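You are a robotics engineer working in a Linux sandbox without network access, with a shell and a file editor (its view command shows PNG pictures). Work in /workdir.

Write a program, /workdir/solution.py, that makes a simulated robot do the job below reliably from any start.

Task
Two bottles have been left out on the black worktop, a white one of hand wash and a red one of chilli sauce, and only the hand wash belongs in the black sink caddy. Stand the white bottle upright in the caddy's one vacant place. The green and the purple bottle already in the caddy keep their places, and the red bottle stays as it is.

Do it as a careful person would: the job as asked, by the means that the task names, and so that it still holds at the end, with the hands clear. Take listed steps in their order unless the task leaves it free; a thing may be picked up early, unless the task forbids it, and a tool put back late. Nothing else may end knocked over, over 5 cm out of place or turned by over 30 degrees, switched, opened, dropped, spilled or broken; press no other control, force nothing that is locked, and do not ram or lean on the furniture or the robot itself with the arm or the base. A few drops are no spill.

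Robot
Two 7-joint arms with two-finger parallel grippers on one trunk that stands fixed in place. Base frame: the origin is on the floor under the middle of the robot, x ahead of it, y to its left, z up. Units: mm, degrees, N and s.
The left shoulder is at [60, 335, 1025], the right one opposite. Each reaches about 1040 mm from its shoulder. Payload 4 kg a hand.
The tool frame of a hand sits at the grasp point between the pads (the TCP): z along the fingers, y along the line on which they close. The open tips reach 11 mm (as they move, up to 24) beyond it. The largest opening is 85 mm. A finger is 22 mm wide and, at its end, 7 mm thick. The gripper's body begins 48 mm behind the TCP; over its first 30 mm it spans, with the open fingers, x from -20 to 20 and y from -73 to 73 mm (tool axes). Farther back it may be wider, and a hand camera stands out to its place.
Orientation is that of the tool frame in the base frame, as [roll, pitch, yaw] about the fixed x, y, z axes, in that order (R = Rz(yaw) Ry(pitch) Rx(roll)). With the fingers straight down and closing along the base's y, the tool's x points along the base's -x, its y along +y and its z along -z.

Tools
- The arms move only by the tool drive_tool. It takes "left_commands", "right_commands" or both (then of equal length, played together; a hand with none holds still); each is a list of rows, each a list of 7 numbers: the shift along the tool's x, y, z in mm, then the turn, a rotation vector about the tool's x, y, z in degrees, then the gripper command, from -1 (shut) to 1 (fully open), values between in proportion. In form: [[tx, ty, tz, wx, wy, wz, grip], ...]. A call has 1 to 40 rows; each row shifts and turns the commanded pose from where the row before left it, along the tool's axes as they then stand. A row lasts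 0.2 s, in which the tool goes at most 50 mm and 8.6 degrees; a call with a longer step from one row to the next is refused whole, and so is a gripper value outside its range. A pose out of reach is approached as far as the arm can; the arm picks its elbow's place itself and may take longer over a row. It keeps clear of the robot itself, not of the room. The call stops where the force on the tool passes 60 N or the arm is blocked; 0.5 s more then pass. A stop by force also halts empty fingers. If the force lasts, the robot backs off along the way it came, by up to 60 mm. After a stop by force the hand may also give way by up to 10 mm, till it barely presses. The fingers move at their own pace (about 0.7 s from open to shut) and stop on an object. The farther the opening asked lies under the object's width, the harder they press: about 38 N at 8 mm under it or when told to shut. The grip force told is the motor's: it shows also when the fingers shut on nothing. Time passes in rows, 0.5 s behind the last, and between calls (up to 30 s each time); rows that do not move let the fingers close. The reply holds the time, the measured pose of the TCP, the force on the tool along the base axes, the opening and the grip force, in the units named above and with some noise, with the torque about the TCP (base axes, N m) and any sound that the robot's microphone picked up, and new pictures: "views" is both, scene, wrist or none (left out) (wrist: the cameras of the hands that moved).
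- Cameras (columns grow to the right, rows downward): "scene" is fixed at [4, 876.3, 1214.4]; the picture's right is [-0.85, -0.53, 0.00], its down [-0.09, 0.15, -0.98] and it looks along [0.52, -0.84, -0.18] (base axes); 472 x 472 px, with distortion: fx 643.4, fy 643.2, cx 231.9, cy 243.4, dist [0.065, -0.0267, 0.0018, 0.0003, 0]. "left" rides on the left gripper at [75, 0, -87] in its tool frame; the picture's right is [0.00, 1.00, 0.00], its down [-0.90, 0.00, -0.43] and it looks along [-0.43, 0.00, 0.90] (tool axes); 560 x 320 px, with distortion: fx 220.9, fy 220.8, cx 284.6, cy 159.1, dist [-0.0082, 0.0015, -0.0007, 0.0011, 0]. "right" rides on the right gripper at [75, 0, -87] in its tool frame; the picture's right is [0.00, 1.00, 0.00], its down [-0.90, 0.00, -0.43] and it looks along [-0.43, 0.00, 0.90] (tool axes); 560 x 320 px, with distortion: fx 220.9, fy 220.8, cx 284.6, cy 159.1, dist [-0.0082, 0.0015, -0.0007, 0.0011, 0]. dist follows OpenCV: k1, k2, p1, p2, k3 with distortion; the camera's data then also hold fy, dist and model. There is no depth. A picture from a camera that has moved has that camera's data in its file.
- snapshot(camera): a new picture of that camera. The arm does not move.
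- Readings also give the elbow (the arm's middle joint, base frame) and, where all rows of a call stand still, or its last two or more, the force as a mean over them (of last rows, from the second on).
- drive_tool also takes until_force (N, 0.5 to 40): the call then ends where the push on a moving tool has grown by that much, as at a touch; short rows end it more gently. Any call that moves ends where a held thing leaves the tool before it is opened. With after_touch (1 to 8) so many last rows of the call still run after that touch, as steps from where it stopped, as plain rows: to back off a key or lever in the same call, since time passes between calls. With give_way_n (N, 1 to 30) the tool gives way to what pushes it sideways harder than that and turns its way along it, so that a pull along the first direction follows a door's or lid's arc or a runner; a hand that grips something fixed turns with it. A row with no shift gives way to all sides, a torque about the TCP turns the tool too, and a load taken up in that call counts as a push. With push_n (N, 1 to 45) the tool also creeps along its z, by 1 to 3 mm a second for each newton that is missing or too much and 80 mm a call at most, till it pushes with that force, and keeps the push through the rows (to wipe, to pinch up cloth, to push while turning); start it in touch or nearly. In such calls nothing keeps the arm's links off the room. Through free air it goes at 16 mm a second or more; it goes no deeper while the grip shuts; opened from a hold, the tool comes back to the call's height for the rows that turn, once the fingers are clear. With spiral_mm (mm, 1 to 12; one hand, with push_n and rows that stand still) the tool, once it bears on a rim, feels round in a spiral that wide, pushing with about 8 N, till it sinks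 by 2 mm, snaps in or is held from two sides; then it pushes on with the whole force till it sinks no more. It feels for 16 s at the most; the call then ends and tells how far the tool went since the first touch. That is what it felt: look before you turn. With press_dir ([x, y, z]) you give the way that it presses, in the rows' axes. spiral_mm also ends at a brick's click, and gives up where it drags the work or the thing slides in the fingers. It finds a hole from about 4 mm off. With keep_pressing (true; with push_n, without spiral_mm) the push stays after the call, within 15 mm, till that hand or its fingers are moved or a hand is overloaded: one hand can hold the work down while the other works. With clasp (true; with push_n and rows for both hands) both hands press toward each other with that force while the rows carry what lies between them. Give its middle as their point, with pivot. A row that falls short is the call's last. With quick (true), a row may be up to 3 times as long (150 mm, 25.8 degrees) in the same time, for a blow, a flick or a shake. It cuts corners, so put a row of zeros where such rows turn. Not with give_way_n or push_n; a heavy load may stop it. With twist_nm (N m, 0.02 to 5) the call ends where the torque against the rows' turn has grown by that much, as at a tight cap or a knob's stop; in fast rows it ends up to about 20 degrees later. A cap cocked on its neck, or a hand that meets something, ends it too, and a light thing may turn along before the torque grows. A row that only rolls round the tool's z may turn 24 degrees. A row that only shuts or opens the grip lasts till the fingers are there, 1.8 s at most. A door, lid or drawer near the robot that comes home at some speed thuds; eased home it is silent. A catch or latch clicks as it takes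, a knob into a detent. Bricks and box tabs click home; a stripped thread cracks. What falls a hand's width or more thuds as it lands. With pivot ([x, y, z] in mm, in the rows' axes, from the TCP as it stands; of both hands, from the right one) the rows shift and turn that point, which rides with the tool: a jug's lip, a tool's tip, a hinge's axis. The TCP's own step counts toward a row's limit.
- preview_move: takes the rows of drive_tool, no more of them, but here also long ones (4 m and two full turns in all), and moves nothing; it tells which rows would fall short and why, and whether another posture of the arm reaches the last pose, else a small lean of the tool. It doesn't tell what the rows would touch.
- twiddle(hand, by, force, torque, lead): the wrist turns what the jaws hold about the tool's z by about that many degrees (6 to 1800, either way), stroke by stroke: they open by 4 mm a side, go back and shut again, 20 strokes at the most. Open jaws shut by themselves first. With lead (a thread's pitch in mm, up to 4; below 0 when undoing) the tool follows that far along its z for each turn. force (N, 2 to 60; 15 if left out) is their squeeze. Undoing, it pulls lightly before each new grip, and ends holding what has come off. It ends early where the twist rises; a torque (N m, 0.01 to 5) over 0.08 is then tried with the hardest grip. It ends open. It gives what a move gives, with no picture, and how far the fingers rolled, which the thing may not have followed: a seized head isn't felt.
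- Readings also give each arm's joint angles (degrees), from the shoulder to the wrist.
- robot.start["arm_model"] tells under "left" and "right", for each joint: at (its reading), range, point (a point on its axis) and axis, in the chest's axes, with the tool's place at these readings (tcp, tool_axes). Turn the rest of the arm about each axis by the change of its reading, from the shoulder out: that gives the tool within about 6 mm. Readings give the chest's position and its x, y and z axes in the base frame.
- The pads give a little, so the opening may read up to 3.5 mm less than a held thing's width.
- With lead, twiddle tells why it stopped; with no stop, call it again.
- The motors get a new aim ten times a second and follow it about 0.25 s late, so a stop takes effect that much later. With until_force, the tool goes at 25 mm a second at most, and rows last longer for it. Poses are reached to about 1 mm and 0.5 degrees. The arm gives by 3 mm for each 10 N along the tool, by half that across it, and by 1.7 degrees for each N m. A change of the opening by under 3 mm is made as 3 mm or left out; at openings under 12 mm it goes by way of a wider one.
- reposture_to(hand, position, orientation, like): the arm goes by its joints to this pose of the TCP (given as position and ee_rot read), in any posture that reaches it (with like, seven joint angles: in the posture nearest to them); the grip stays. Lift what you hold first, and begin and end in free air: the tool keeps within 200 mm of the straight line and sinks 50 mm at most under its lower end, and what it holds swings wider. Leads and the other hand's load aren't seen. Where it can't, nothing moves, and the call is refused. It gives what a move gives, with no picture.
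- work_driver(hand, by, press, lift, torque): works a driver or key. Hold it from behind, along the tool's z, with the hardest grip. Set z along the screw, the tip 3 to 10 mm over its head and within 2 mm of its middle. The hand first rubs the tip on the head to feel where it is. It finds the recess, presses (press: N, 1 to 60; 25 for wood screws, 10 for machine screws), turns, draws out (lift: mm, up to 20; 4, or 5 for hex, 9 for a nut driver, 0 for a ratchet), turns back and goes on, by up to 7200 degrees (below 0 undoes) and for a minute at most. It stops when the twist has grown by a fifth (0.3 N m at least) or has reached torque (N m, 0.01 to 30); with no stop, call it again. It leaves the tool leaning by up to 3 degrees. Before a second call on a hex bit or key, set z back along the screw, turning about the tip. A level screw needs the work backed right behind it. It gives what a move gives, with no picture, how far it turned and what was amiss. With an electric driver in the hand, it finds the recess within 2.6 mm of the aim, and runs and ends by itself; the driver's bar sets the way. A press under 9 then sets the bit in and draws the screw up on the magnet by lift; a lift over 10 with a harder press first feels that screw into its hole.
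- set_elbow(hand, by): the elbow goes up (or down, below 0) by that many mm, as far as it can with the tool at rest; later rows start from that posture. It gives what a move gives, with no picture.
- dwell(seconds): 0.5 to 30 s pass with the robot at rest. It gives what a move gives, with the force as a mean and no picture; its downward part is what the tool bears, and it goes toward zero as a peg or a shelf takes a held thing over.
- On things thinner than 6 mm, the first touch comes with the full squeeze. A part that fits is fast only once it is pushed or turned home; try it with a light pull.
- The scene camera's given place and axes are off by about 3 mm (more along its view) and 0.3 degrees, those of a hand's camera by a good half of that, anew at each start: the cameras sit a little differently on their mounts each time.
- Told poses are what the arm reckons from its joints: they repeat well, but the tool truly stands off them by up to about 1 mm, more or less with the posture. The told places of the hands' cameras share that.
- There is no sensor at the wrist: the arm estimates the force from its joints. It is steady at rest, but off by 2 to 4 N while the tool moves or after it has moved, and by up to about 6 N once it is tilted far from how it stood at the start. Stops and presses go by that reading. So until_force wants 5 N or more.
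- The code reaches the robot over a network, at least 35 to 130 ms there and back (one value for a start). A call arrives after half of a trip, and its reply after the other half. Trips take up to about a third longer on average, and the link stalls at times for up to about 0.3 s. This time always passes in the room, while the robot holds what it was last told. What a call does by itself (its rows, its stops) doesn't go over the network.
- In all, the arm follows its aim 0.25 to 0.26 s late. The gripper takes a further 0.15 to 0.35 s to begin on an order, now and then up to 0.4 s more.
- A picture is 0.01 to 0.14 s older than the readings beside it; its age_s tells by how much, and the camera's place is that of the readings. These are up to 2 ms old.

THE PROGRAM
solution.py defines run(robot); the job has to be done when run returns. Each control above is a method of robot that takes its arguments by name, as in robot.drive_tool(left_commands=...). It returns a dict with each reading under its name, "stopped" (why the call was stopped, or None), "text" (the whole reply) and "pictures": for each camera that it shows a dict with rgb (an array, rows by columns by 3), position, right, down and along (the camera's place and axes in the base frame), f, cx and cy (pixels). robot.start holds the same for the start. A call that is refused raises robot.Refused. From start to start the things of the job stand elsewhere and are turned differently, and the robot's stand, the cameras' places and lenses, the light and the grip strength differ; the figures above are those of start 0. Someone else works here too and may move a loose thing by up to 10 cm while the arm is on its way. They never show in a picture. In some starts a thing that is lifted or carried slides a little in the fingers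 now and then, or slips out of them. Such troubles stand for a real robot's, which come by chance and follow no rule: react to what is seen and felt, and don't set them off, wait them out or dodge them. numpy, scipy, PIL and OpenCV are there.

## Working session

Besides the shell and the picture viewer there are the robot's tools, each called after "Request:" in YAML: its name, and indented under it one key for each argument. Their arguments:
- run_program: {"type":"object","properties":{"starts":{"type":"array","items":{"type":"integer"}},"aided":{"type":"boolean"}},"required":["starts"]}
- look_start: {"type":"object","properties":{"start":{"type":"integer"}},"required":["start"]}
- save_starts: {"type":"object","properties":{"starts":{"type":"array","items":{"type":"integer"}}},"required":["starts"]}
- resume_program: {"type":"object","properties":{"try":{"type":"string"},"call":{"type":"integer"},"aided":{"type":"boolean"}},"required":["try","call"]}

Start 0 reads:
time: 0.0
left_position: [442.1, 127.4, 1117.8]
left_ee_rot: [-179.9, 0.0, 179.9]
left_ft_force: [0.0, 0.0, 0.0]
left_wrist_torque: [0.0, 0.0, 0.0]
left_finger_gap: 85.3
left_finger_force: 0.1
left_joint angles: [4.3, 19.6, -35.4, 73.1, 11.2, 90.6, 142.1]
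left_elbow: [198.0, 326.0, 1422.1]
right_position: [397.1, -231.3, 1144.0]
right_ee_rot: [-180.0, 0.1, -179.9]
right_ft_force: [0.0, 0.0, 0.0]
right_wrist_torque: [0.0, 0.0, 0.0]
right_finger_gap: 85.3
right_finger_force: 0.0
right_joint angles: [-40.8, 17.3, -77.5, 81.7, 17.0, 94.2, 145.3]
right_elbow: [143.0, -416.1, 1428.1]
chest position: [-0.0, -0.0, 1024.8]
chest axes: [[1.0, 0.0, 0.0], [0.0, 1.0, 0.0], [0.0, 0.0, 1.0]]
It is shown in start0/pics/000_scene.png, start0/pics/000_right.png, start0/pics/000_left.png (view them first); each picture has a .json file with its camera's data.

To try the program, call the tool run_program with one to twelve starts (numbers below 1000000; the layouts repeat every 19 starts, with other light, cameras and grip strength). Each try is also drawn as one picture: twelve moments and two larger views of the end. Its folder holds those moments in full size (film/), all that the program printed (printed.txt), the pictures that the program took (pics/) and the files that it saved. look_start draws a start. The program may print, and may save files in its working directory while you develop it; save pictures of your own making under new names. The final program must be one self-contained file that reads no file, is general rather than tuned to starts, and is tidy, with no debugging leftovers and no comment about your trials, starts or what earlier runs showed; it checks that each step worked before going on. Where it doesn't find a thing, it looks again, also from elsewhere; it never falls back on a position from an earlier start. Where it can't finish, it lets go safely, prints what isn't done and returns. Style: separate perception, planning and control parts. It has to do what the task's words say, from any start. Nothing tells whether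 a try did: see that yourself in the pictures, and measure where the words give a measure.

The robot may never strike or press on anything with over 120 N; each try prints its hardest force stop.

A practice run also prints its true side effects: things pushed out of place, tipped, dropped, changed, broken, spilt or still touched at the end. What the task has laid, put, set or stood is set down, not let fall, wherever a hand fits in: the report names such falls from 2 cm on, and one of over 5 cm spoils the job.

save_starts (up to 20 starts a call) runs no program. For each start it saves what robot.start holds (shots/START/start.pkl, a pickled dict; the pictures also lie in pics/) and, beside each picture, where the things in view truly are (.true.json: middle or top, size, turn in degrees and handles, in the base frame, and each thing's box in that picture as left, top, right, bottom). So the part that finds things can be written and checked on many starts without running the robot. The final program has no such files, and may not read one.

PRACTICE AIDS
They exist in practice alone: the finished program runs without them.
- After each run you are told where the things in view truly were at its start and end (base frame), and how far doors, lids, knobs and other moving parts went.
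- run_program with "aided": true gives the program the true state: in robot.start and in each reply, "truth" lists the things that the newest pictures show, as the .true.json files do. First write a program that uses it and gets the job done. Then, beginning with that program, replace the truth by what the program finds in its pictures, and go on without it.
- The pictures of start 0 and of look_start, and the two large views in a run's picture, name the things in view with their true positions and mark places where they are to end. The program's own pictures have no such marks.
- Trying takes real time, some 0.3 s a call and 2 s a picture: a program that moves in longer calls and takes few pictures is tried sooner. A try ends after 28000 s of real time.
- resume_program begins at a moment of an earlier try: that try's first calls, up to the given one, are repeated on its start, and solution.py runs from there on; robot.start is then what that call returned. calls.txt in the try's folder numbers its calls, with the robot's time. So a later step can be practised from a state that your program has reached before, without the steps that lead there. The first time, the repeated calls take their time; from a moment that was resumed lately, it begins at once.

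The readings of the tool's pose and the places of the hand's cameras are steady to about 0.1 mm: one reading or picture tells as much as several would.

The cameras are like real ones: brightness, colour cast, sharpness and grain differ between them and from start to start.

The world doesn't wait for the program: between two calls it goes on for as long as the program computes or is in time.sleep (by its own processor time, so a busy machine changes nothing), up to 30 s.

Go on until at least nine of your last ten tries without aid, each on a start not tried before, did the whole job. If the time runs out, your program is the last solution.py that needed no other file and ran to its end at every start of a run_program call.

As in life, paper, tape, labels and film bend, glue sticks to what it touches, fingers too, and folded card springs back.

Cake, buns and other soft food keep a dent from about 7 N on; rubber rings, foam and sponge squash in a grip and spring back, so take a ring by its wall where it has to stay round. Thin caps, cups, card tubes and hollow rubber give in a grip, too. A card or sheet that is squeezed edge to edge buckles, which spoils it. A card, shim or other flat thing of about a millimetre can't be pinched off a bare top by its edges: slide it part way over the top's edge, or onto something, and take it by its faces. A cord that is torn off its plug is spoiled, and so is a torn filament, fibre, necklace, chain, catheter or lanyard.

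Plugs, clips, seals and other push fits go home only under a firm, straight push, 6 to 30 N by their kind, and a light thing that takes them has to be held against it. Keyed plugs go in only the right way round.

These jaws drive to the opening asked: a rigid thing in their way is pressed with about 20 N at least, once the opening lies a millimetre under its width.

```bash
cd /workdir; ls -laR . | head -50; cat start0/pics/*.json; nproc; python3 -V; python3 -c "import cv2, scipy, numpy; print(cv2.__version__, scipy.__version__, numpy.__version__)"; pip list 2>/dev/null | head -80
```

```text
.:
total 16
drwxr-xr-x  4 agent agent 4096 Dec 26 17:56 .
drwxr-xr-x 22 root  root  4096 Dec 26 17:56 ..
drwxr-xr-x  2 agent agent 4096 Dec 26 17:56 pics
drwxr-xr-x  3 agent agent 4096 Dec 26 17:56 start0

./pics:
total 8
drwxr-xr-x 2 agent agent 4096 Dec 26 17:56 .
drwxr-xr-x 4 agent agent 4096 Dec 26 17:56 ..

./start0:
total 12
drwxr-xr-x 3 agent agent 4096 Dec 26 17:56 .
drwxr-xr-x 4 agent agent 4096 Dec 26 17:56 ..
drwxr-xr-x 2 agent agent 4096 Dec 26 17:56 pics

./start0/pics:
total 696
drwxr-xr-x 2 agent agent   4096 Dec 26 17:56 .
drwxr-xr-x 3 agent agent   4096 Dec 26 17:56 ..
-rw-r--r-- 1 agent agent    272 Jan  1  1970 000_left.json
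-rw-r--r-- 1 agent agent 187995 Jan  1  1970 000_left.png
-rw-r--r-- 1 agent agent    270 Jan  1  1970 000_right.json
-rw-r--r-- 1 agent agent 233259 Jan  1  1970 000_right.png
-rw-r--r-- 1 agent agent    271 Jan  1  1970 000_scene.json
-rw-r--r-- 1 agent agent 268005 Jan  1  1970 000_scene.png
{"position": [366.4, 127.8, 1204.1], "right": [0.0001, 1.0, -0.0026], "down": [0.9031, 0.001, 0.4293], "along": [0.4293, -0.0024, -0.9031], "f": 220.9, "cx": 284.6, "cy": 159.1, "fy": 220.8, "dist": [-0.0082, 0.0015, -0.0007, 0.0011, 0], "model": "radial", "age_s": 0.028}{"position": [321.6, -232.0, 1232.9], "right": [-0.0033, 1.0, -0.002], "down": [0.9027, 0.0038, 0.43], "along": [0.43, -0.0005, -0.9029], "f": 220.9, "cx": 284.6, "cy": 159.1, "fy": 220.8, "dist": [-0.0082, 0.0015, -0.0007, 0.0011, 0], "model": "radial", "age_s": 0.043}{"position": [4.0, 876.3, 1214.4], "right": [-0.8488, -0.5287, 0.0], "down": [-0.0942, 0.1512, -0.984], "along": [0.5203, -0.8352, -0.1782], "f": 643.4, "cx": 231.9, "cy": 243.4, "fy": 643.2, "dist": [0.065, -0.0267, 0.0018, 0.0003, 0], "model": "radial", "age_s": 0.088}2
Python 3.13.15
4.12.0 1.16.1 2.3.5
```

View /workdir/start0/pics/000_scene.png

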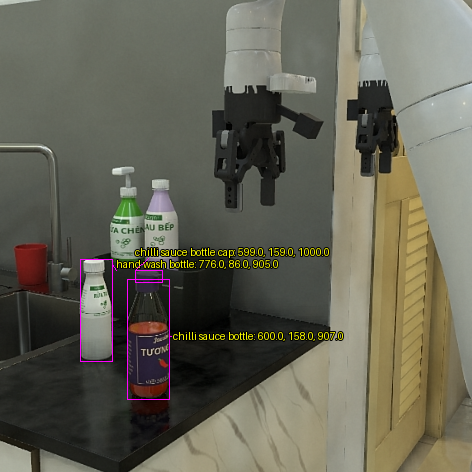

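View /workdir/start0/pics/000_left.png

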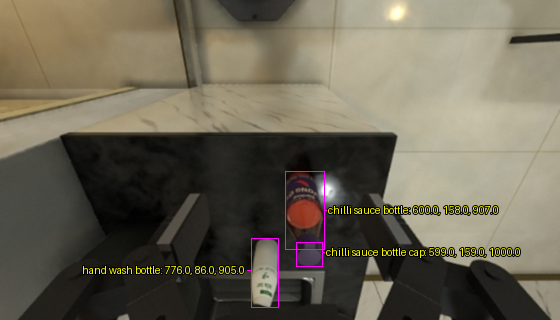

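View /workdir/start0/pics/000_right.png

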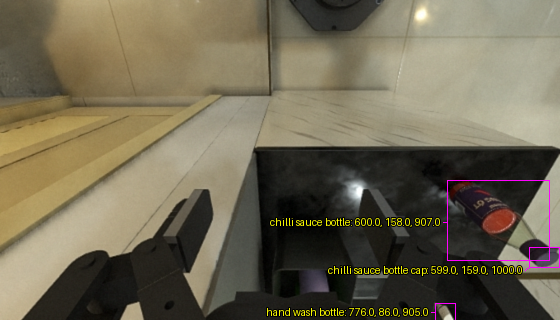

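Request:
save_starts:
  starts: [0,1,2,3,4,5,6,7,8,9,10,11,12,13,14,15,16,17,18]

```text
shots/0: start.pkl, pics/000_scene.true.json, pics/000_right.true.json, pics/000_left.true.json
shots/1: start.pkl, pics/000_scene.true.json, pics/000_right.true.json, pics/000_left.true.json
shots/2: start.pkl, pics/000_scene.true.json, pics/000_right.true.json, pics/000_left.true.json
shots/3: start.pkl, pics/000_scene.true.json, pics/000_right.true.json, pics/000_left.true.json
shots/4: start.pkl, pics/000_scene.true.json, pics/000_right.true.json, pics/000_left.true.json
shots/5: start.pkl, pics/000_scene.true.json, pics/000_right.true.json, pics/000_left.true.json
shots/6: start.pkl, pics/000_scene.true.json, pics/000_right.true.json, pics/000_left.true.json
shots/7: start.pkl, pics/000_scene.true.json, pics/000_right.true.json, pics/000_left.true.json
shots/8: start.pkl, pics/000_scene.true.json, pics/000_right.true.json, pics/000_left.true.json
shots/9: start.pkl, pics/000_scene.true.json, pics/000_right.true.json, pics/000_left.true.json
shots/10: start.pkl, pics/000_scene.true.json, pics/000_right.true.json, pics/000_left.true.json
shots/11: start.pkl, pics/000_scene.true.json, pics/000_right.true.json, pics/000_left.true.json
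shots/12: start.pkl, pics/000_scene.true.json, pics/000_right.true.json, pics/000_left.true.json
shots/13: start.pkl, pics/000_scene.true.json, pics/000_right.true.json, pics/000_left.true.json
shots/14: start.pkl, pics/000_scene.true.json, pics/000_right.true.json, pics/000_left.true.json
shots/15: start.pkl, pics/000_scene.true.json, pics/000_right.true.json, pics/000_left.true.json
shots/16: start.pkl, pics/000_scene.true.json, pics/000_right.true.json, pics/000_left.true.json
shots/17: start.pkl, pics/000_scene.true.json, pics/000_right.true.json, pics/000_left.true.json
shots/18: start.pkl, pics/000_scene.true.json, pics/000_right.true.json, pics/000_left.true.json
```

Request:
look_start:
  start: 1

```text
time: 0.0
left_position: [440.3, 130.9, 1040.0]
left_ee_rot: [-180.0, -0.1, -180.0]
left_ft_force: [0.0, 0.0, 0.0]
left_wrist_torque: [0.0, 0.0, 0.0]
left_finger_gap: 85.1
left_finger_force: 0.1
left_joint angles: [5.3, 20.2, -31.4, 86.1, 10.6, 76.8, 142.4]
left_elbow: [202.1, 322.9, 1421.0]
right_position: [475.2, -263.6, 1061.6]
right_ee_rot: [180.0, 0.0, -180.0]
right_ft_force: [0.0, 0.0, 0.0]
right_wrist_torque: [0.0, 0.0, 0.0]
right_finger_gap: 85.1
right_finger_force: 0.1
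right_joint angles: [-35.8, 33.9, -77.7, 84.0, 33.1, 88.1, 139.4]
right_elbow: [239.9, -473.0, 1377.0]
chest position: [0.2, 0.2, 1024.8]
chest axes: [[1.0, -0.0002, 0.0], [0.0002, 1.0, 0.0], [0.0, 0.0, 1.0]]
pictures: runs/002_start1/pics/000_scene.png, runs/002_start1/pics/000_right.png, runs/002_start1/pics/000_left.png
```

```bash
cd /workdir; ls shots/0 shots/0/pics; for i in 0 1 2; do for f in shots/$i/pics/*.true.json; do echo $f; cat $f; echo; done; done; python3 -c "
import pickle
d=pickle.load(open('shots/0/start.pkl','rb'))
for k,v in d.items():
    if k=='pictures':
        for c,p in v.items(): print(c,{a:(b if a!='rgb' else b.shape) for a,b in p.items()})
    else: print(k,v)
"
```

```text
shots/0:
pics
start.pkl

shots/0/pics:
000_left.json
000_left.png
000_left.true.json
000_right.json
000_right.png
000_right.true.json
000_scene.json
000_scene.png
000_scene.true.json
shots/0/pics/000_left.true.json
{"time_s": 0.0, "things": [{"name": "hand wash bottle", "centre": [776.0, 86.0, 905.0], "size": [52.0, 52.0, 170.0], "yaw": -100.0, "tilt": 0, "foot_top_z": [820.0, 990.0], "box": [251, 238, 278, 307]}, {"name": "chilli sauce bottle cap", "centre": [599.0, 159.0, 1000.0], "handles": [[581.0, 159.0, 1002.0]], "moves": "turns", "axis": [0.0, 1.0, 0.0], "pivot": [618.0, 159.0, 994.0], "now": -0.0, "shut_open": [0.0, 150.0], "box": [296, 242, 322, 266]}, {"name": "chilli sauce bottle", "centre": [600.0, 158.0, 907.0], "size": [58.0, 58.0, 174.0], "yaw": -90.0, "tilt": 0, "foot_top_z": [820.0, 994.0], "box": [285, 171, 324, 249]}]}
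shots/0/pics/000_right.true.json
{"time_s": 0.0, "things": [{"name": "hand wash bottle", "centre": [776.0, 86.0, 905.0], "size": [52.0, 52.0, 170.0], "yaw": -100.0, "tilt": 0, "foot_top_z": [820.0, 990.0], "box": [435, 303, 455, 323]}, {"name": "chilli sauce bottle cap", "centre": [599.0, 159.0, 1000.0], "handles": [[581.0, 159.0, 1002.0]], "moves": "turns", "axis": [0.0, 1.0, 0.0], "pivot": [618.0, 159.0, 994.0], "now": -0.0, "shut_open": [0.0, 150.0], "box": [529, 247, 559, 267]}, {"name": "chilli sauce bottle", "centre": [600.0, 158.0, 907.0], "size": [58.0, 58.0, 174.0], "yaw": -90.0, "tilt": 0, "foot_top_z": [820.0, 994.0], "box": [447, 180, 549, 260]}]}
shots/0/pics/000_scene.true.json
{"time_s": 0.0, "things": [{"name": "hand wash bottle", "centre": [776.0, 86.0, 905.0], "size": [52.0, 52.0, 170.0], "yaw": -100.0, "tilt": 0, "foot_top_z": [820.0, 990.0], "box": [80, 259, 112, 361]}, {"name": "chilli sauce bottle cap", "centre": [599.0, 159.0, 1000.0], "handles": [[581.0, 159.0, 1002.0]], "moves": "turns", "axis": [0.0, 1.0, 0.0], "pivot": [618.0, 159.0, 994.0], "now": -0.0, "shut_open": [0.0, 150.0], "box": [135, 270, 162, 282]}, {"name": "chilli sauce bottle", "centre": [600.0, 158.0, 907.0], "size": [58.0, 58.0, 174.0], "yaw": -90.0, "tilt": 0, "foot_top_z": [820.0, 994.0], "box": [127, 279, 169, 399]}]}
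shots/1/pics/000_left.true.json
{"time_s": 0.0, "things": [{"name": "hand wash bottle", "centre": [670.0, -16.0, 905.0], "size": [52.0, 52.0, 170.0], "yaw": -110.0, "tilt": 0, "foot_top_z": [820.0, 990.0], "box": [179, 225, 220, 301]}, {"name": "chilli sauce bottle cap", "centre": [549.0, 8.0, 1000.0], "handles": [[531.0, 8.0, 1002.0]], "moves": "turns", "axis": [0.0, 1.0, 0.0], "pivot": [568.0, 8.0, 994.0], "now": -0.0, "shut_open": [0.0, 150.0]}, {"name": "chilli sauce bottle", "centre": [550.0, 7.0, 907.0], "size": [58.0, 58.0, 174.0], "yaw": -90.0, "tilt": 0, "foot_top_z": [820.0, 994.0], "box": [150, 164, 226, 240]}, {"name": "kitchen cleaner bottle", "centre": [778.0, -215.0, 966.0], "size": [68.0, 68.0, 285.0], "yaw": -160.0, "tilt": 0, "foot_top_z": [824.0, 1109.0]}, {"name": "sink caddy", "centre": [781.0, -225.0, 882.0], "size": [170.0, 270.0, 125.0], "yaw": -90.0, "tilt": 0, "foot_top_z": [820.0, 945.0], "box": [-3, 227, 137, 323]}, {"name": "dish soap bottle pump", "centre": [857.0, -194.0, 1124.0], "handles": [[864.0, -215.0, 1133.0]], "moves": "slides", "axis": [0.0, 0.0, -1.0], "now": -0.0, "shut_open": [0.0, 16.0]}, {"name": "dish soap bottle", "centre": [864.0, -215.0, 956.0], "size": [80.0, 80.0, 265.0], "yaw": -160.0, "tilt": 0, "foot_top_z": [824.0, 1089.0]}]}
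shots/1/pics/000_right.true.json
{"time_s": 0.0, "things": [{"name": "hand wash bottle", "centre": [670.0, -16.0, 905.0], "size": [52.0, 52.0, 170.0], "yaw": -110.0, "tilt": 0, "foot_top_z": [820.0, 990.0], "box": [402, 204, 475, 267]}, {"name": "chilli sauce bottle cap", "centre": [549.0, 8.0, 1000.0], "handles": [[531.0, 8.0, 1002.0]], "moves": "turns", "axis": [0.0, 1.0, 0.0], "pivot": [568.0, 8.0, 994.0], "now": -0.0, "shut_open": [0.0, 150.0], "box": [555, 222, 575, 254]}, {"name": "chilli sauce bottle", "centre": [550.0, 7.0, 907.0], "size": [58.0, 58.0, 174.0], "yaw": -90.0, "tilt": 0, "foot_top_z": [820.0, 994.0], "box": [432, 141, 575, 244]}, {"name": "kitchen cleaner bottle", "centre": [778.0, -215.0, 966.0], "size": [68.0, 68.0, 285.0], "yaw": -160.0, "tilt": 0, "foot_top_z": [824.0, 1109.0], "box": [290, 262, 333, 310]}, {"name": "sink caddy", "centre": [781.0, -225.0, 882.0], "size": [170.0, 270.0, 125.0], "yaw": -90.0, "tilt": 0, "foot_top_z": [820.0, 945.0], "box": [249, 208, 373, 324]}, {"name": "dish soap bottle pump", "centre": [857.0, -194.0, 1124.0], "handles": [[864.0, -215.0, 1133.0]], "moves": "slides", "axis": [0.0, 0.0, -1.0], "now": -0.0, "shut_open": [0.0, 16.0]}, {"name": "dish soap bottle", "centre": [864.0, -215.0, 956.0], "size": [80.0, 80.0, 265.0], "yaw": -160.0, "tilt": 0, "foot_top_z": [824.0, 1089.0], "box": [287, 278, 292, 312]}]}
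shots/1/pics/000_scene.true.json
{"time_s": 0.0, "things": [{"name": "hand wash bottle", "centre": [670.0, -16.0, 905.0], "size": [52.0, 52.0, 170.0], "yaw": -110.0, "tilt": 0, "foot_top_z": [820.0, 990.0], "box": [251, 243, 284, 351]}, {"name": "chilli sauce bottle cap", "centre": [549.0, 8.0, 1000.0], "handles": [[531.0, 8.0, 1002.0]], "moves": "turns", "axis": [0.0, 1.0, 0.0], "pivot": [568.0, 8.0, 994.0], "now": -0.0, "shut_open": [0.0, 150.0], "box": [309, 223, 329, 233]}, {"name": "chilli sauce bottle", "centre": [550.0, 7.0, 907.0], "size": [58.0, 58.0, 174.0], "yaw": -90.0, "tilt": 0, "foot_top_z": [820.0, 994.0], "box": [298, 230, 335, 331]}, {"name": "kitchen cleaner bottle", "centre": [778.0, -215.0, 966.0], "size": [68.0, 68.0, 285.0], "yaw": -160.0, "tilt": 0, "foot_top_z": [824.0, 1109.0], "box": [107, 164, 153, 290]}, {"name": "sink caddy", "centre": [781.0, -225.0, 882.0], "size": [170.0, 270.0, 125.0], "yaw": -90.0, "tilt": 0, "foot_top_z": [820.0, 945.0], "box": [26, 243, 212, 375]}, {"name": "dish soap bottle pump", "centre": [857.0, -194.0, 1124.0], "handles": [[864.0, -215.0, 1133.0]], "moves": "slides", "axis": [0.0, 0.0, -1.0], "now": -0.0, "shut_open": [0.0, 16.0], "box": [68, 152, 121, 184]}, {"name": "dish soap bottle", "centre": [864.0, -215.0, 956.0], "size": [80.0, 80.0, 265.0], "yaw": -160.0, "tilt": 0, "foot_top_z": [824.0, 1089.0], "box": [55, 182, 115, 296]}]}
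shots/2/pics/000_left.true.json
{"time_s": 0.0, "things": [{"name": "hand wash bottle", "centre": [735.0, 44.0, 905.0], "size": [52.0, 52.0, 170.0], "yaw": 118.0, "tilt": 0, "foot_top_z": [820.0, 990.0], "box": [246, 241, 272, 304]}, {"name": "chilli sauce bottle cap", "centre": [549.0, 181.0, 1000.0], "handles": [[531.0, 181.0, 1002.0]], "moves": "turns", "axis": [0.0, 1.0, 0.0], "pivot": [568.0, 181.0, 994.0], "now": -0.0, "shut_open": [0.0, 150.0], "box": [325, 243, 349, 263]}, {"name": "chilli sauce bottle", "centre": [550.0, 180.0, 907.0], "size": [58.0, 58.0, 174.0], "yaw": -90.0, "tilt": 0, "foot_top_z": [820.0, 994.0], "box": [307, 176, 347, 253]}, {"name": "kitchen cleaner bottle", "centre": [778.0, -165.0, 966.0], "size": [68.0, 68.0, 285.0], "yaw": -160.0, "tilt": 0, "foot_top_z": [824.0, 1109.0], "box": [175, 280, 187, 297]}, {"name": "sink caddy", "centre": [781.0, -175.0, 882.0], "size": [170.0, 270.0, 125.0], "yaw": -90.0, "tilt": 0, "foot_top_z": [820.0, 945.0], "box": [102, 224, 215, 324]}, {"name": "dish soap bottle pump", "centre": [857.0, -144.0, 1124.0], "handles": [[864.0, -165.0, 1133.0]], "moves": "slides", "axis": [0.0, 0.0, -1.0], "now": -0.0, "shut_open": [0.0, 16.0]}]}
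shots/2/pics/000_right.true.json
{"time_s": 0.0, "things": [{"name": "hand wash bottle", "centre": [735.0, 44.0, 905.0], "size": [52.0, 52.0, 170.0], "yaw": 118.0, "tilt": 0, "foot_top_z": [820.0, 990.0], "box": [376, 252, 404, 305]}, {"name": "chilli sauce bottle cap", "centre": [549.0, 181.0, 1000.0], "handles": [[531.0, 181.0, 1002.0]], "moves": "turns", "axis": [0.0, 1.0, 0.0], "pivot": [568.0, 181.0, 994.0], "now": -0.0, "shut_open": [0.0, 150.0]}, {"name": "chilli sauce bottle", "centre": [550.0, 180.0, 907.0], "size": [58.0, 58.0, 174.0], "yaw": -90.0, "tilt": 0, "foot_top_z": [820.0, 994.0], "box": [470, 165, 575, 251]}, {"name": "kitchen cleaner bottle", "centre": [778.0, -165.0, 966.0], "size": [68.0, 68.0, 285.0], "yaw": -160.0, "tilt": 0, "foot_top_z": [824.0, 1109.0], "box": [271, 281, 309, 317]}, {"name": "sink caddy", "centre": [781.0, -175.0, 882.0], "size": [170.0, 270.0, 125.0], "yaw": -90.0, "tilt": 0, "foot_top_z": [820.0, 945.0], "box": [228, 225, 342, 316]}, {"name": "dish soap bottle pump", "centre": [857.0, -144.0, 1124.0], "handles": [[864.0, -165.0, 1133.0]], "moves": "slides", "axis": [0.0, 0.0, -1.0], "now": -0.0, "shut_open": [0.0, 16.0]}]}
shots/2/pics/000_scene.true.json
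{"time_s": 0.0, "things": [{"name": "hand wash bottle", "centre": [735.0, 44.0, 905.0], "size": [52.0, 52.0, 170.0], "yaw": 118.0, "tilt": 0, "foot_top_z": [820.0, 990.0], "box": [220, 277, 253, 380]}, {"name": "chilli sauce bottle cap", "centre": [549.0, 181.0, 1000.0], "handles": [[531.0, 181.0, 1002.0]], "moves": "turns", "axis": [0.0, 1.0, 0.0], "pivot": [568.0, 181.0, 994.0], "now": -0.0, "shut_open": [0.0, 150.0], "box": [366, 259, 387, 273]}, {"name": "chilli sauce bottle", "centre": [550.0, 180.0, 907.0], "size": [58.0, 58.0, 174.0], "yaw": -90.0, "tilt": 0, "foot_top_z": [820.0, 994.0], "box": [349, 268, 391, 368]}, {"name": "kitchen cleaner bottle", "centre": [778.0, -165.0, 966.0], "size": [68.0, 68.0, 285.0], "yaw": -160.0, "tilt": 0, "foot_top_z": [824.0, 1109.0], "box": [111, 185, 154, 307]}, {"name": "sink caddy", "centre": [781.0, -175.0, 882.0], "size": [170.0, 270.0, 125.0], "yaw": -90.0, "tilt": 0, "foot_top_z": [820.0, 945.0], "box": [41, 244, 211, 377]}, {"name": "dish soap bottle pump", "centre": [857.0, -144.0, 1124.0], "handles": [[864.0, -165.0, 1133.0]], "moves": "slides", "axis": [0.0, 0.0, -1.0], "now": -0.0, "shut_open": [0.0, 16.0], "box": [75, 184, 121, 213]}]}
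stopped None
text time: 0.0
left_position: [442.1, 127.4, 1117.8]
left_ee_rot: [-179.9, 0.0, 179.9]
left_ft_force: [0.0, 0.0, 0.0]
left_wrist_torque: [0.0, 0.0, 0.0]
left_finger_gap: 85.3
left_finger_force: 0.1
left_joint angles: [4.3, 19.6, -35.4, 73.1, 11.2, 90.6, 142.1]
left_elbow: [198.0, 326.0, 1422.1]
right_position: [397.1, -231.3, 1144.0]
right_ee_rot: [-180.0, 0.1, -179.9]
right_ft_force: [0.0, 0.0, 0.0]
right_wrist_torque: [0.0, 0.0, 0.0]
right_finger_gap: 85.3
right_finger_force: 0.0
right_joint angles: [-40.8, 17.3, -77.5, 81.7, 17.0, 94.2, 145.3]
right_elbow: [143.0, -416.1, 1428.1]
chest position: [-0.0, -0.0, 1024.8]
chest axes: [[1.0, 0.0, 0.0], [0.0, 1.0, 0.0], [0.0, 0.0, 1.0]]
time 0.0
left_position [442.1, 127.4, 1117.8]
left_ee_rot [-179.9, 0.0, 179.9]
left_ft_force [0.0, 0.0, 0.0]
left_wrist_torque [0.0, 0.0, 0.0]
left_finger_gap 85.3
left_finger_force 0.1
left_joint angles [4.3, 19.6, -35.4, 73.1, 11.2, 90.6, 142.1]
left_elbow [198.0, 326.0, 1422.1]
right_position [397.1, -231.3, 1144.0]
right_ee_rot [-180.0, 0.1, -179.9]
right_ft_force [0.0, 0.0, 0.0]
right_wrist_torque [0.0, 0.0, 0.0]
right_finger_gap 85.3
right_finger_force 0.0
right_joint angles [-40.8, 17.3, -77.5, 81.7, 17.0, 94.2, 145.3]
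right_elbow [143.0, -416.1, 1428.1]
chest position [-0.0, -0.0, 1024.8]
chest axes [[1.0, 0.0, 0.0], [0.0, 1.0, 0.0], [0.0, 0.0, 1.0]]
scene {'position': array([   4. ,  876.3, 1214.4]), 'right': array([-0.8488, -0.5287,  0.    ]), 'down': array([-0.0942,  0.1512, -0.984 ]), 'along': array([ 0.5203, -0.8352, -0.1782]), 'f': 643.4, 'cx': 231.9, 'cy': 243.4, 'fy': 643.2, 'dist': array([ 0.065 , -0.0267,  0.0018,  0.0003,  0.    ]), 'model': 'radial', 'age_s': 0.088, 'rgb': (472, 472, 3)}
right {'position': array([ 321.6, -232. , 1232.9]), 'right': array([-0.0033,  1.    , -0.002 ]), 'down': array([0.9027, 0.0038, 0.43  ]), 'along': array([ 4.300e-01, -5.000e-04, -9.029e-01]), 'f': 220.9, 'cx': 284.6, 'cy': 159.1, 'fy': 220.8, 'dist': array([-0.0082,  0.0015, -0.0007,  0.0011,  0.    ]), 'model': 'radial', 'age_s': 0.043, 'rgb': (320, 560, 3)}
left {'position': array([ 366.4,  127.8, 1204.1]), 'right': array([ 1.0e-04,  1.0e+00, -2.6e-03]), 'down': array([0.9031, 0.001 , 0.4293]), 'along': array([ 0.4293, -0.0024, -0.9031]), 'f': 220.9, 'cx': 284.6, 'cy': 159.1, 'fy': 220.8, 'dist': array([-0.0082,  0.0015, -0.0007,  0.0011,  0.    ]), 'model': 'radial', 'age_s': 0.028, 'rgb': (320, 560, 3)}
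arm_model {'left': {'at': [4.29, 19.64, -35.39, 73.08, 11.18, 90.63, 142.13], 'range': [[-175.0, 175.0], [-126.0, 126.0], [-175.0, 175.0], [2.0, 145.0], [-175.0, 175.0], [-117.0, 117.0], [-175.0, 175.0]], 'point': [[60.0, 330.0, -128.4], [60.4, 335.4, 0.0], [131.4, 336.4, 198.1], [198.1, 326.2, 397.5], [358.6, 193.2, 401.2], [442.0, 127.9, 402.5], [442.0, 127.6, 235.0]], 'axis': [[0.0, 0.0, -1.0], [0.0747, 0.9972, 0.0], [0.3352, -0.0251, 0.9418], [0.6048, 0.7722, -0.1947], [0.7887, -0.6147, 0.0119], [0.6147, 0.7887, -0.0008], [0.0002, -0.0012, -1.0]], 'slides': [False, False, False, False, False, False, False], 'tcp': [442.0, 127.4, 93.0], 'tool_axes': [[-1.0, 0.001, -0.0002], [0.001, 1.0, -0.0012], [0.0002, -0.0012, -1.0]]}, 'right': {'at': [-40.75, 17.27, -77.46, 81.69, 16.96, 94.24, 145.3], 'range': [[-175.0, 175.0], [-126.0, 126.0], [-175.0, 175.0], [2.0, 145.0], [-175.0, 175.0], [-117.0, 117.0], [-175.0, 175.0]], 'point': [[60.0, -330.0, -128.4], [56.5, -334.1, 0.0], [99.7, -379.7, 200.9], [143.4, -415.5, 403.6], [310.4, -291.8, 421.0], [397.0, -231.3, 428.8], [397.0, -231.3, 261.4]], 'axis': [[0.0, 0.0, 1.0], [0.6528, 0.7576, 0.0], [-0.2249, 0.1938, -0.9549], [-0.5644, 0.7729, 0.2898], [-0.8184, -0.5698, -0.0743], [-0.5713, 0.8207, -0.0012], [-0.001, 0.0007, 1.0]], 'slides': [False, False, False, False, False, False, False], 'tcp': [397.2, -231.4, 119.3], 'tool_axes': [[-1.0, -0.0025, -0.001], [-0.0025, 1.0, -0.0007], [0.001, -0.0007, -1.0]]}}
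```

```bash
cd /workdir; mkdir -p dev; cat > dev/mont.py <<'E'
import pickle, numpy as np, cv2
for cam,cols in (('scene',4),('left',3),('right',3)):
    ims=[]
    for i in range(19):
        d=pickle.load(open(f'shots/{i}/start.pkl','rb'))
        im=d['pictures'][cam]['rgb'][...,::-1].copy()
        cv2.putText(im,str(i),(5,20),0,0.7,(0,255,255),2)
        ims.append(im)
    print(cam,set(i.shape for i in ims))
    H=max(i.shape[0] for i in ims);W=max(i.shape[1] for i in ims)
    ims=[cv2.copyMakeBorder(i,0,H-i.shape[0],0,W-i.shape[1],0) for i in ims]
    per=cols*(3 if cam=='scene' else 4)
    for k in range(0,19,per):
        s=ims[k:k+per]
        while len(s)%cols: s.append(np.zeros_like(ims[0]))
        cv2.imwrite(f'dev/m_{cam}_{k//per}.png',np.vstack([np.hstack(s[j:j+cols]) for j in range(0,len(s),cols)]))
E
python3 dev/mont.py
```

```text
scene {(472, 472, 3)}
left {(320, 560, 3)}
right {(320, 560, 3)}
```

View /workdir/dev/m_scene_0.png

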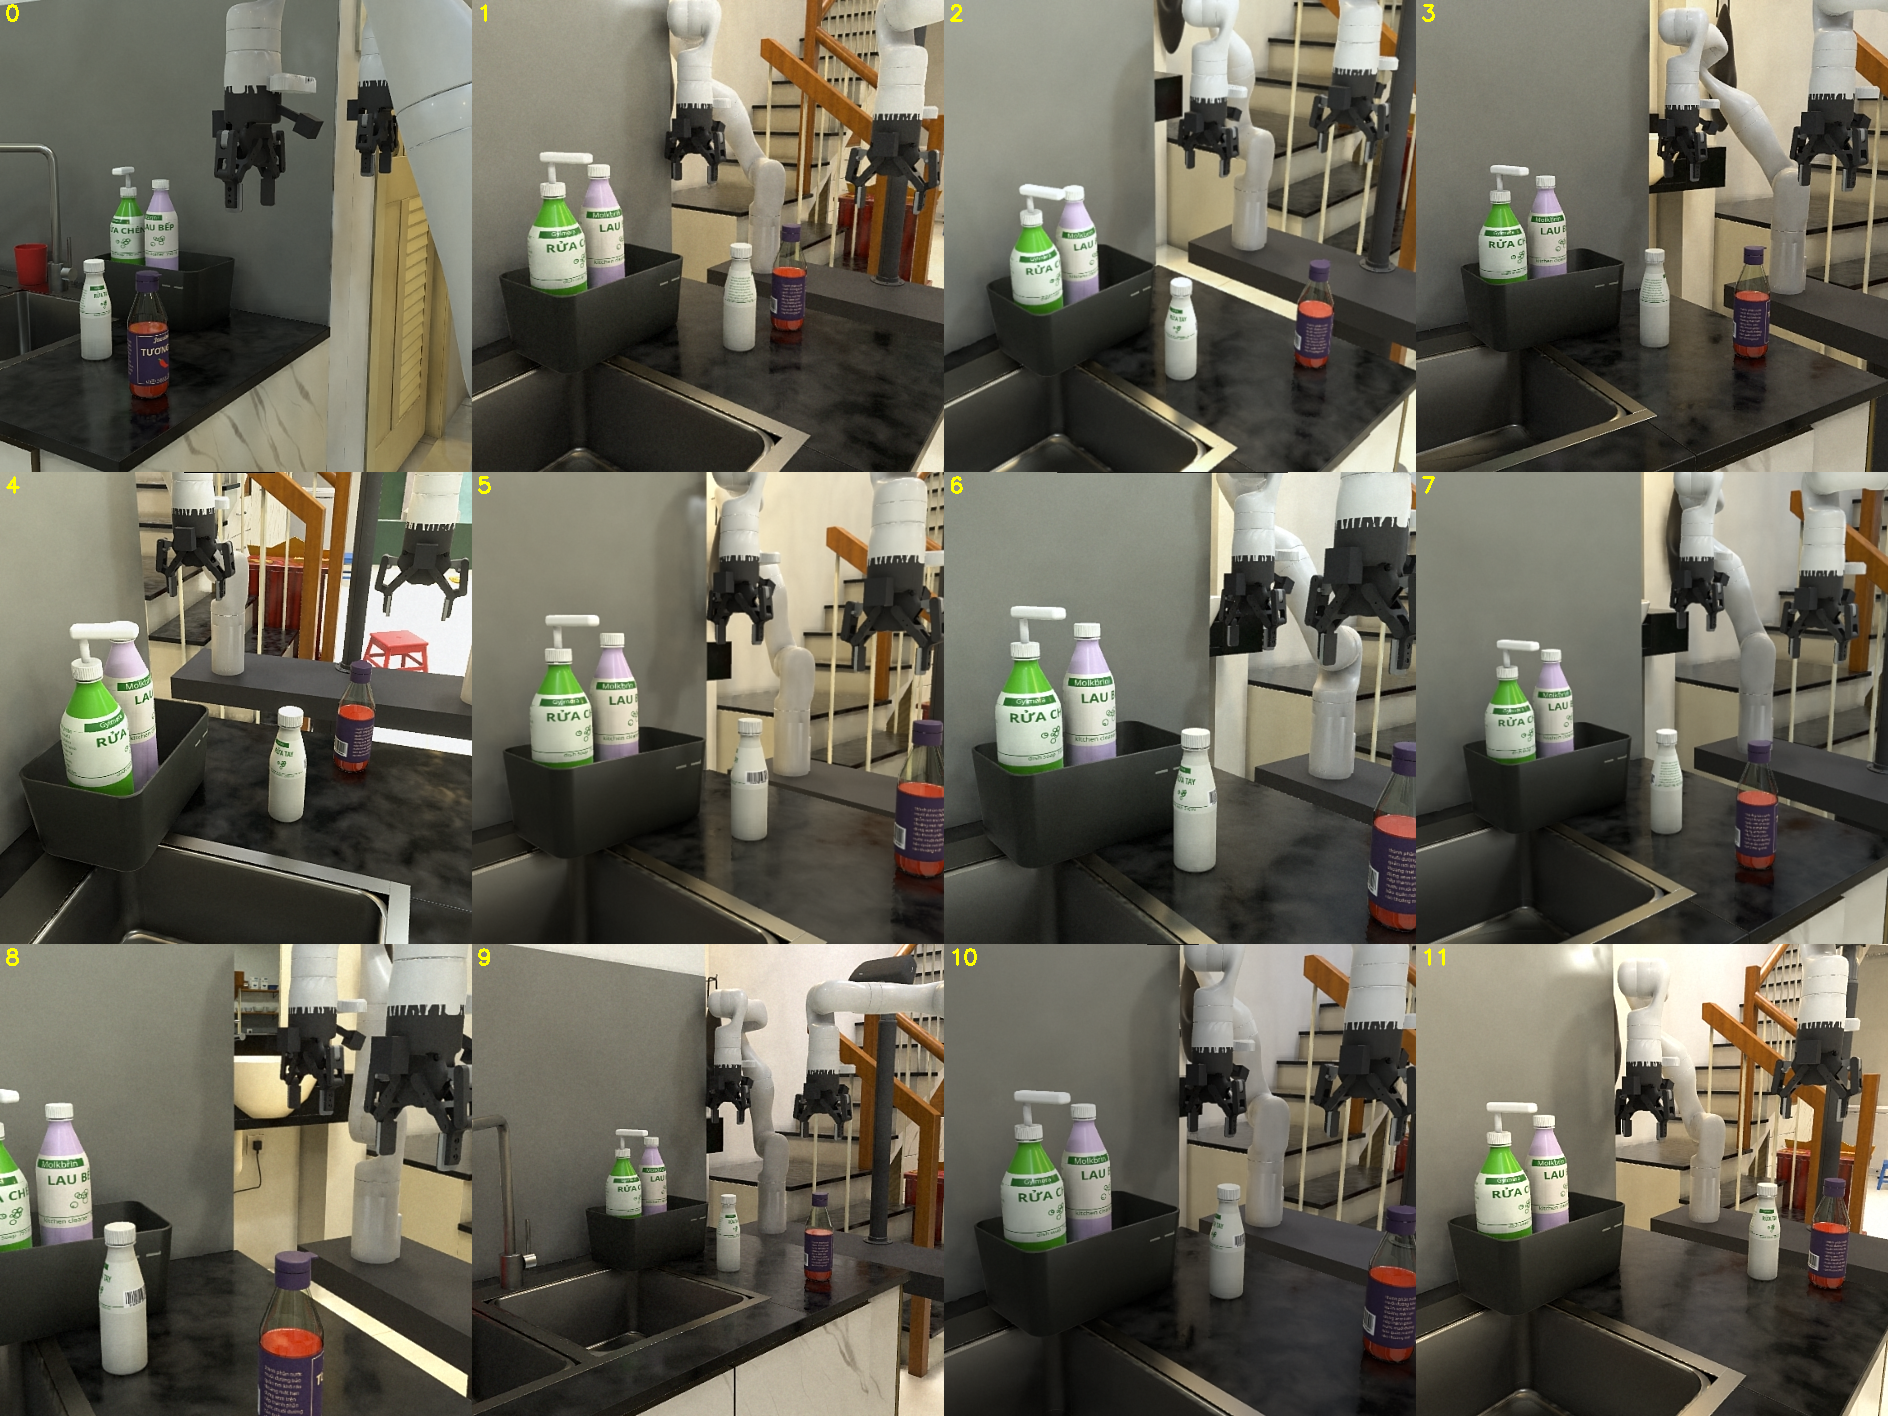

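View /workdir/dev/m_scene_1.png

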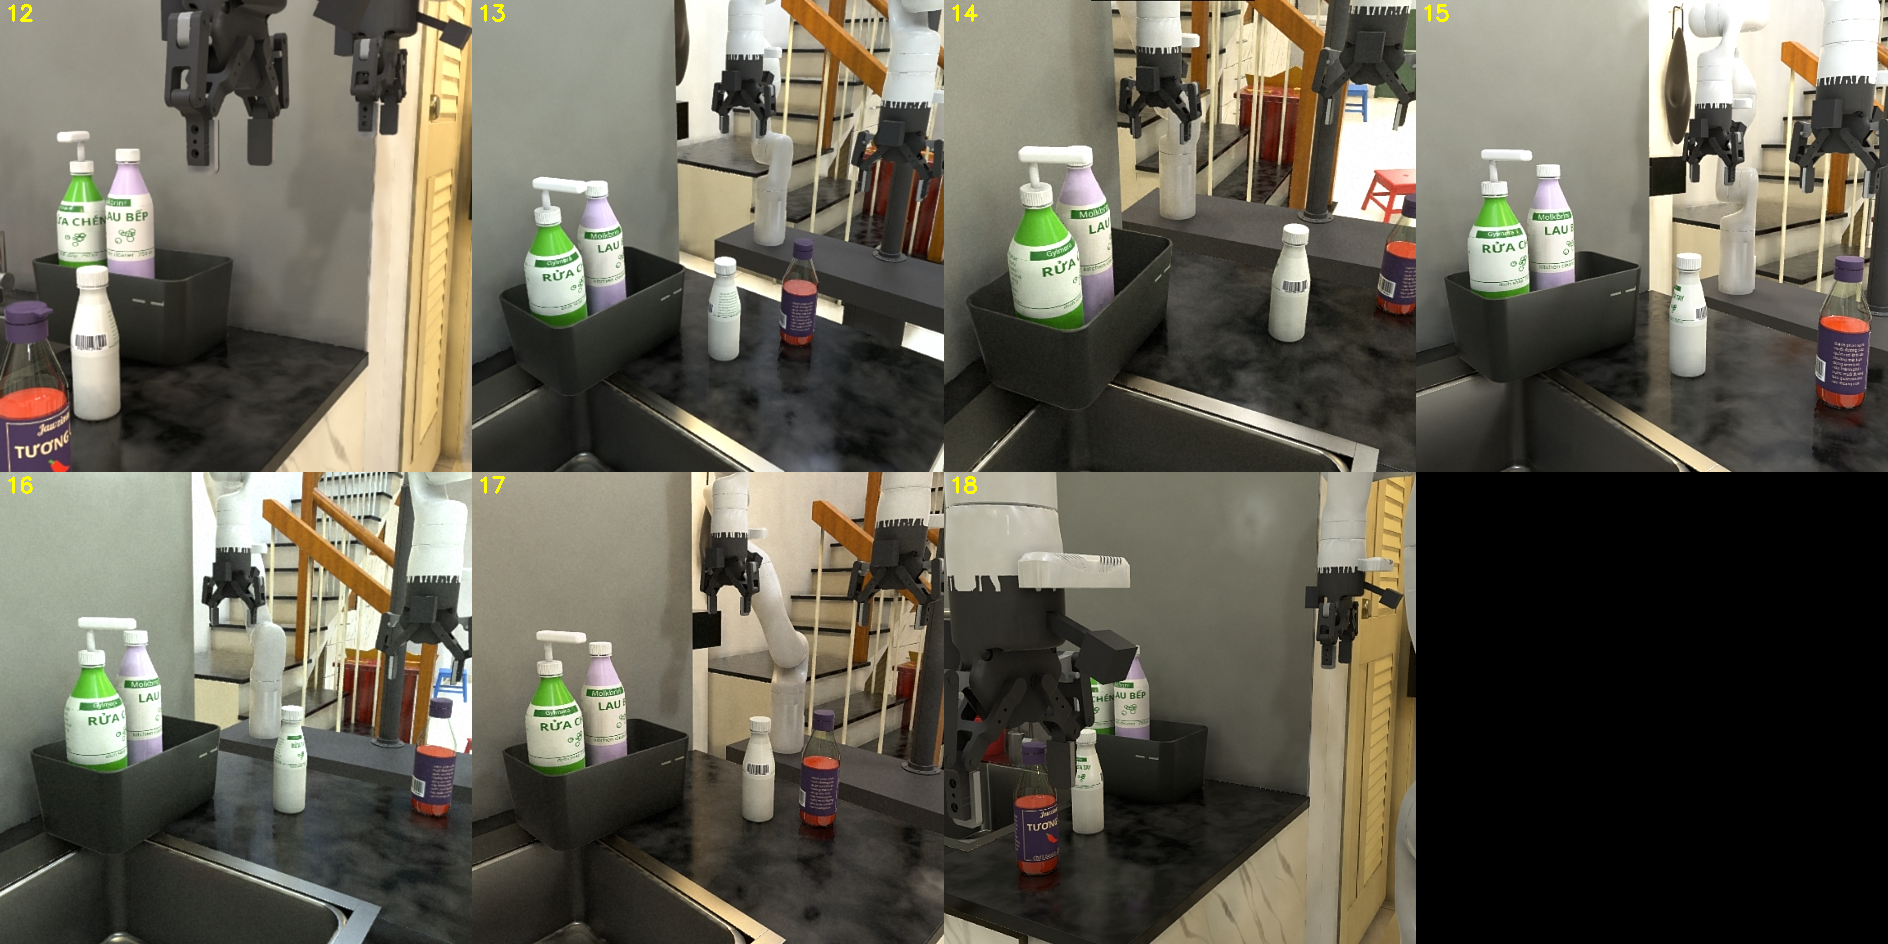

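```bash
cd /workdir; cat > dev/tab.py <<'E'
import pickle, json, glob, numpy as np,sys
for i in map(int,sys.argv[1:]):
    d=pickle.load(open(f'shots/{i}/start.pkl','rb'))
    T={}
    for f in glob.glob(f'shots/{i}/pics/*.true.json'):
        for t in json.load(open(f))['things']: T[t['name']]=t
    s=d['pictures']['scene']
    def g(n): 
        t=T.get(n); return f"{[int(x) for x in t['centre']]}/{t['yaw']:.0f}" if t else '-'
    print(i,'W',g('hand wash bottle'),'R',g('chilli sauce bottle'),'C',g('sink caddy'),'P',g('kitchen cleaner bottle'),'G',g('dish soap bottle'),'L',np.round(d['left_position']).astype(int),'Rt',np.round(d['right_position']).astype(int),'cam',s['position'].round().astype(int),round(s['f']),round(d['pictures']['left']['f']), [n for n in T if not any(k in n for k in('hand wash','chilli','caddy','cleaner','dish soap'))])
E
python3 dev/tab.py $(seq 0 18)
```

```text
0 W [776, 86, 905]/-100 R [600, 158, 907]/-90 C - P - G - L [ 442  127 1118] Rt [ 397 -231 1144] cam [   4  876 1214] 643 221 []
1 W [670, -16, 905]/-110 R [550, 7, 907]/-90 C [781, -225, 882]/-90 P [778, -215, 966]/-160 G [864, -215, 956]/-160 L [ 440  131 1040] Rt [ 475 -264 1062] cam [1296  383 1184] 490 221 []
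2 W [735, 44, 905]/118 R [550, 180, 907]/-90 C [781, -175, 882]/-90 P [778, -165, 966]/-160 G - L [ 362  102 1144] Rt [ 426 -174 1071] cam [1405  668 1438] 643 221 []
3 W [710, -42, 905]/-101 R [600, 85, 907]/-90 C [831, -225, 882]/-90 P [828, -215, 966]/-160 G - L [ 449  100 1105] Rt [ 465 -283 1086] cam [1348  831 1242] 643 221 []
4 W [768, -1, 905]/80 R [600, 73, 907]/-90 C [831, -225, 882]/-90 P [828, -215, 966]/-160 G - L [ 437  144 1051] Rt [ 483 -250 1067] cam [1424  129 1317] 542 221 []
5 W [618, 5, 905]/42 R [545, 219, 907]/-90 C [731, -175, 882]/-90 P [728, -165, 966]/-160 G [814, -165, 956]/-160 L [ 445  119 1063] Rt [ 413 -203 1097] cam [1174  480 1118] 528 221 []
6 W [679, -47, 905]/102 R [584, 169, 907]/-90 C [731, -225, 882]/-90 P [728, -215, 966]/-160 G [814, -215, 956]/-160 L [ 538   74 1077] Rt [ 356 -291 1058] cam [1110  483 1165] 588 221 []
7 W [747, 43, 905]/-76 R [731, 219, 907]/-90 C - P - G - L [ 446  115 1094] Rt [ 392 -241 1121] cam [1440  778 1253] 643 221 []
8 W [707, 13, 905]/90 R [610, 219, 907]/-90 C - P [728, -165, 966]/-160 G - L [ 428  169 1077] Rt [ 330 -180 1088] cam [ 907  690 1200] 643 221 []
9 W [683, 40, 905]/171 R [595, 219, 907]/-90 C [731, -175, 882]/-90 P [728, -165, 966]/-160 G - L [ 444  117 1115] Rt [ 407 -213 1134] cam [1724  976 1242] 643 221 []
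10 W [576, -24, 905]/73 R [557, 219, 907]/-90 C [731, -175, 882]/-90 P [728, -165, 966]/-160 G [814, -165, 956]/-160 L [ 447  110 1069] Rt [ 410 -207 1038] cam [1162  463 1191] 536 221 []
11 W [528, 71, 905]/140 R [487, 169, 907]/-90 C [781, -225, 882]/-90 P [778, -215, 966]/-160 G [864, -215, 956]/-160 L [ 447  110 1109] Rt [ 491 -232 1055] cam [1278  386 1165] 463 221 []Traceback (most recent call last):
  File "/workdir/dev/tab.py", line 10, in <module>
    print(i,'W',g('hand wash bottle'),'R',g('chilli sauce bottle'),'C',g('sink caddy'),'P',g('kitchen cleaner bottle'),'G',g('dish soap bottle'),'L',np.round(d['left_position']).astype(int),'Rt',np.round(d['right_position']).astype(int),'cam',s['position'].round().astype(int),round(s['f']),round(d['pictures']['left']['f']), [n for n in T if not any(k in n for k in('hand wash','chilli','caddy','cleaner','dish soap'))])
                                                                       ~^^^^^^^^^^^^^^
  File "/workdir/dev/tab.py", line 9, in g
    t=T.get(n); return f"{[int(x) for x in t['centre']]}/{t['yaw']:.0f}" if t else '-'
                                           ~^^^^^^^^^^
KeyError: 'centre'
```

```bash
cd /workdir; cat shots/12/pics/000_*.true.json; echo; sed -i "s/for t in json.load(open(f))\['things'\]: T\[t\['name'\]\]=t/for t in json.load(open(f))['things']:\n            if 'centre' in t: T[t['name']]=t/" dev/tab.py; python3 dev/tab.py $(seq 12 18)
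```

```text
{"time_s": 0.0, "things": [{"name": "hand wash bottle", "centre": [670.0, 46.0, 905.0], "size": [52.0, 52.0, 170.0], "yaw": 84.0, "tilt": 0, "foot_top_z": [820.0, 990.0], "box": [203, 200, 248, 286]}, {"name": "sink caddy", "top": [781.0, -175.0, 824.0], "size": [140.0, 240.0], "yaw": -90.0}, {"name": "chilli sauce bottle cap", "centre": [589.0, 220.0, 1000.0], "handles": [[571.0, 220.0, 1002.0]], "moves": "turns", "axis": [0.0, 1.0, 0.0], "pivot": [608.0, 220.0, 994.0], "now": -0.0, "shut_open": [0.0, 150.0], "box": [321, 234, 347, 257]}, {"name": "chilli sauce bottle", "centre": [590.0, 219.0, 907.0], "size": [58.0, 58.0, 174.0], "yaw": -90.0, "tilt": 0, "foot_top_z": [820.0, 994.0], "box": [302, 167, 345, 243]}, {"name": "kitchen cleaner bottle", "centre": [778.0, -165.0, 966.0], "size": [68.0, 68.0, 285.0], "yaw": -160.0, "tilt": 0, "foot_top_z": [824.0, 1109.0], "box": [112, 316, 122, 323]}, {"name": "dish soap bottle pump", "centre": [857.0, -144.0, 1124.0], "handles": [[864.0, -165.0, 1133.0]], "moves": "slides", "axis": [0.0, 0.0, -1.0], "now": -0.0, "shut_open": [0.0, 16.0]}]}{"time_s": 0.0, "things": [{"name": "hand wash bottle", "centre": [670.0, 46.0, 905.0], "size": [52.0, 52.0, 170.0], "yaw": 84.0, "tilt": 0, "foot_top_z": [820.0, 990.0]}, {"name": "sink caddy", "top": [781.0, -175.0, 824.0], "size": [140.0, 240.0], "yaw": -90.0}, {"name": "chilli sauce bottle cap", "centre": [589.0, 220.0, 1000.0], "handles": [[571.0, 220.0, 1002.0]], "moves": "turns", "axis": [0.0, 1.0, 0.0], "pivot": [608.0, 220.0, 994.0], "now": -0.0, "shut_open": [0.0, 150.0], "box": [550, 231, 575, 253]}, {"name": "chilli sauce bottle", "centre": [590.0, 219.0, 907.0], "size": [58.0, 58.0, 174.0], "yaw": -90.0, "tilt": 0, "foot_top_z": [820.0, 994.0], "box": [459, 168, 572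, 246]}, {"name": "kitchen cleaner bottle", "centre": [778.0, -165.0, 966.0], "size": [68.0, 68.0, 285.0], "yaw": -160.0, "tilt": 0, "foot_top_z": [824.0, 1109.0], "box": [278, 244, 314, 308]}, {"name": "dish soap bottle pump", "centre": [857.0, -144.0, 1124.0], "handles": [[864.0, -165.0, 1133.0]], "moves": "slides", "axis": [0.0, 0.0, -1.0], "now": -0.0, "shut_open": [0.0, 16.0]}]}{"time_s": 0.0, "things": [{"name": "hand wash bottle", "centre": [670.0, 46.0, 905.0], "size": [52.0, 52.0, 170.0], "yaw": 84.0, "tilt": 0, "foot_top_z": [820.0, 990.0], "box": [70, 266, 121, 421]}, {"name": "sink caddy", "top": [781.0, -175.0, 824.0], "size": [140.0, 240.0], "yaw": -90.0}, {"name": "chilli sauce bottle cap", "centre": [589.0, 220.0, 1000.0], "handles": [[571.0, 220.0, 1002.0]], "moves": "turns", "axis": [0.0, 1.0, 0.0], "pivot": [608.0, 220.0, 994.0], "now": -0.0, "shut_open": [0.0, 150.0], "box": [4, 301, 53, 325]}, {"name": "chilli sauce bottle", "centre": [590.0, 219.0, 907.0], "size": [58.0, 58.0, 174.0], "yaw": -90.0, "tilt": 0, "foot_top_z": [820.0, 994.0], "box": [-10, 316, 74, 491]}, {"name": "kitchen cleaner bottle", "centre": [778.0, -165.0, 966.0], "size": [68.0, 68.0, 285.0], "yaw": -160.0, "tilt": 0, "foot_top_z": [824.0, 1109.0], "box": [106, 149, 154, 279]}, {"name": "dish soap bottle pump", "centre": [857.0, -144.0, 1124.0], "handles": [[864.0, -165.0, 1133.0]], "moves": "slides", "axis": [0.0, 0.0, -1.0], "now": -0.0, "shut_open": [0.0, 16.0], "box": [57, 131, 90, 161]}]}
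12 W [670, 46, 905]/84 R [590, 219, 907]/-90 C - P [778, -165, 966]/-160 G - L [ 434  154 1128] Rt [ 421 -186 1144] cam [ 201  589 1164] 643 221 []
13 W [718, -1, 905]/-83 R [600, 69, 907]/-90 C - P - G - L [ 437  143 1071] Rt [ 420 -188 1136] cam [1276  422 1300] 489 221 []
14 W [587, 81, 905]/-4 R [444, 219, 907]/-90 C [731, -175, 882]/-90 P [728, -165, 966]/-160 G [814, -165, 956]/-160 L [ 441  130 1111] Rt [ 411 -207 1046] cam [1286  217 1303] 562 221 []
15 W [632, 35, 905]/77 R [546, 219, 907]/-90 C - P [728, -165, 966]/-160 G - L [ 438  140 1078] Rt [ 319 -199 1065] cam [1144  520 1155] 516 221 []
16 W [634, 25, 905]/158 R [512, 219, 907]/-90 C - P [778, -165, 966]/-160 G - L [ 510  188 1041] Rt [ 394 -236 1099] cam [1344  360 1182] 508 221 []
17 W [559, -28, 905]/1 R [500, 49, 907]/-90 C - P [728, -215, 966]/-160 G - L [ 367   80 1139] Rt [ 370 -273 1144] cam [1149  440 1204] 489 221 []
18 W [662, 64, 905]/-162 R - C - P [728, -165, 966]/-160 G - L [ 331  550 1076] Rt [ 327 -187 1101] cam [   7  872 1218] 643 221 []
```

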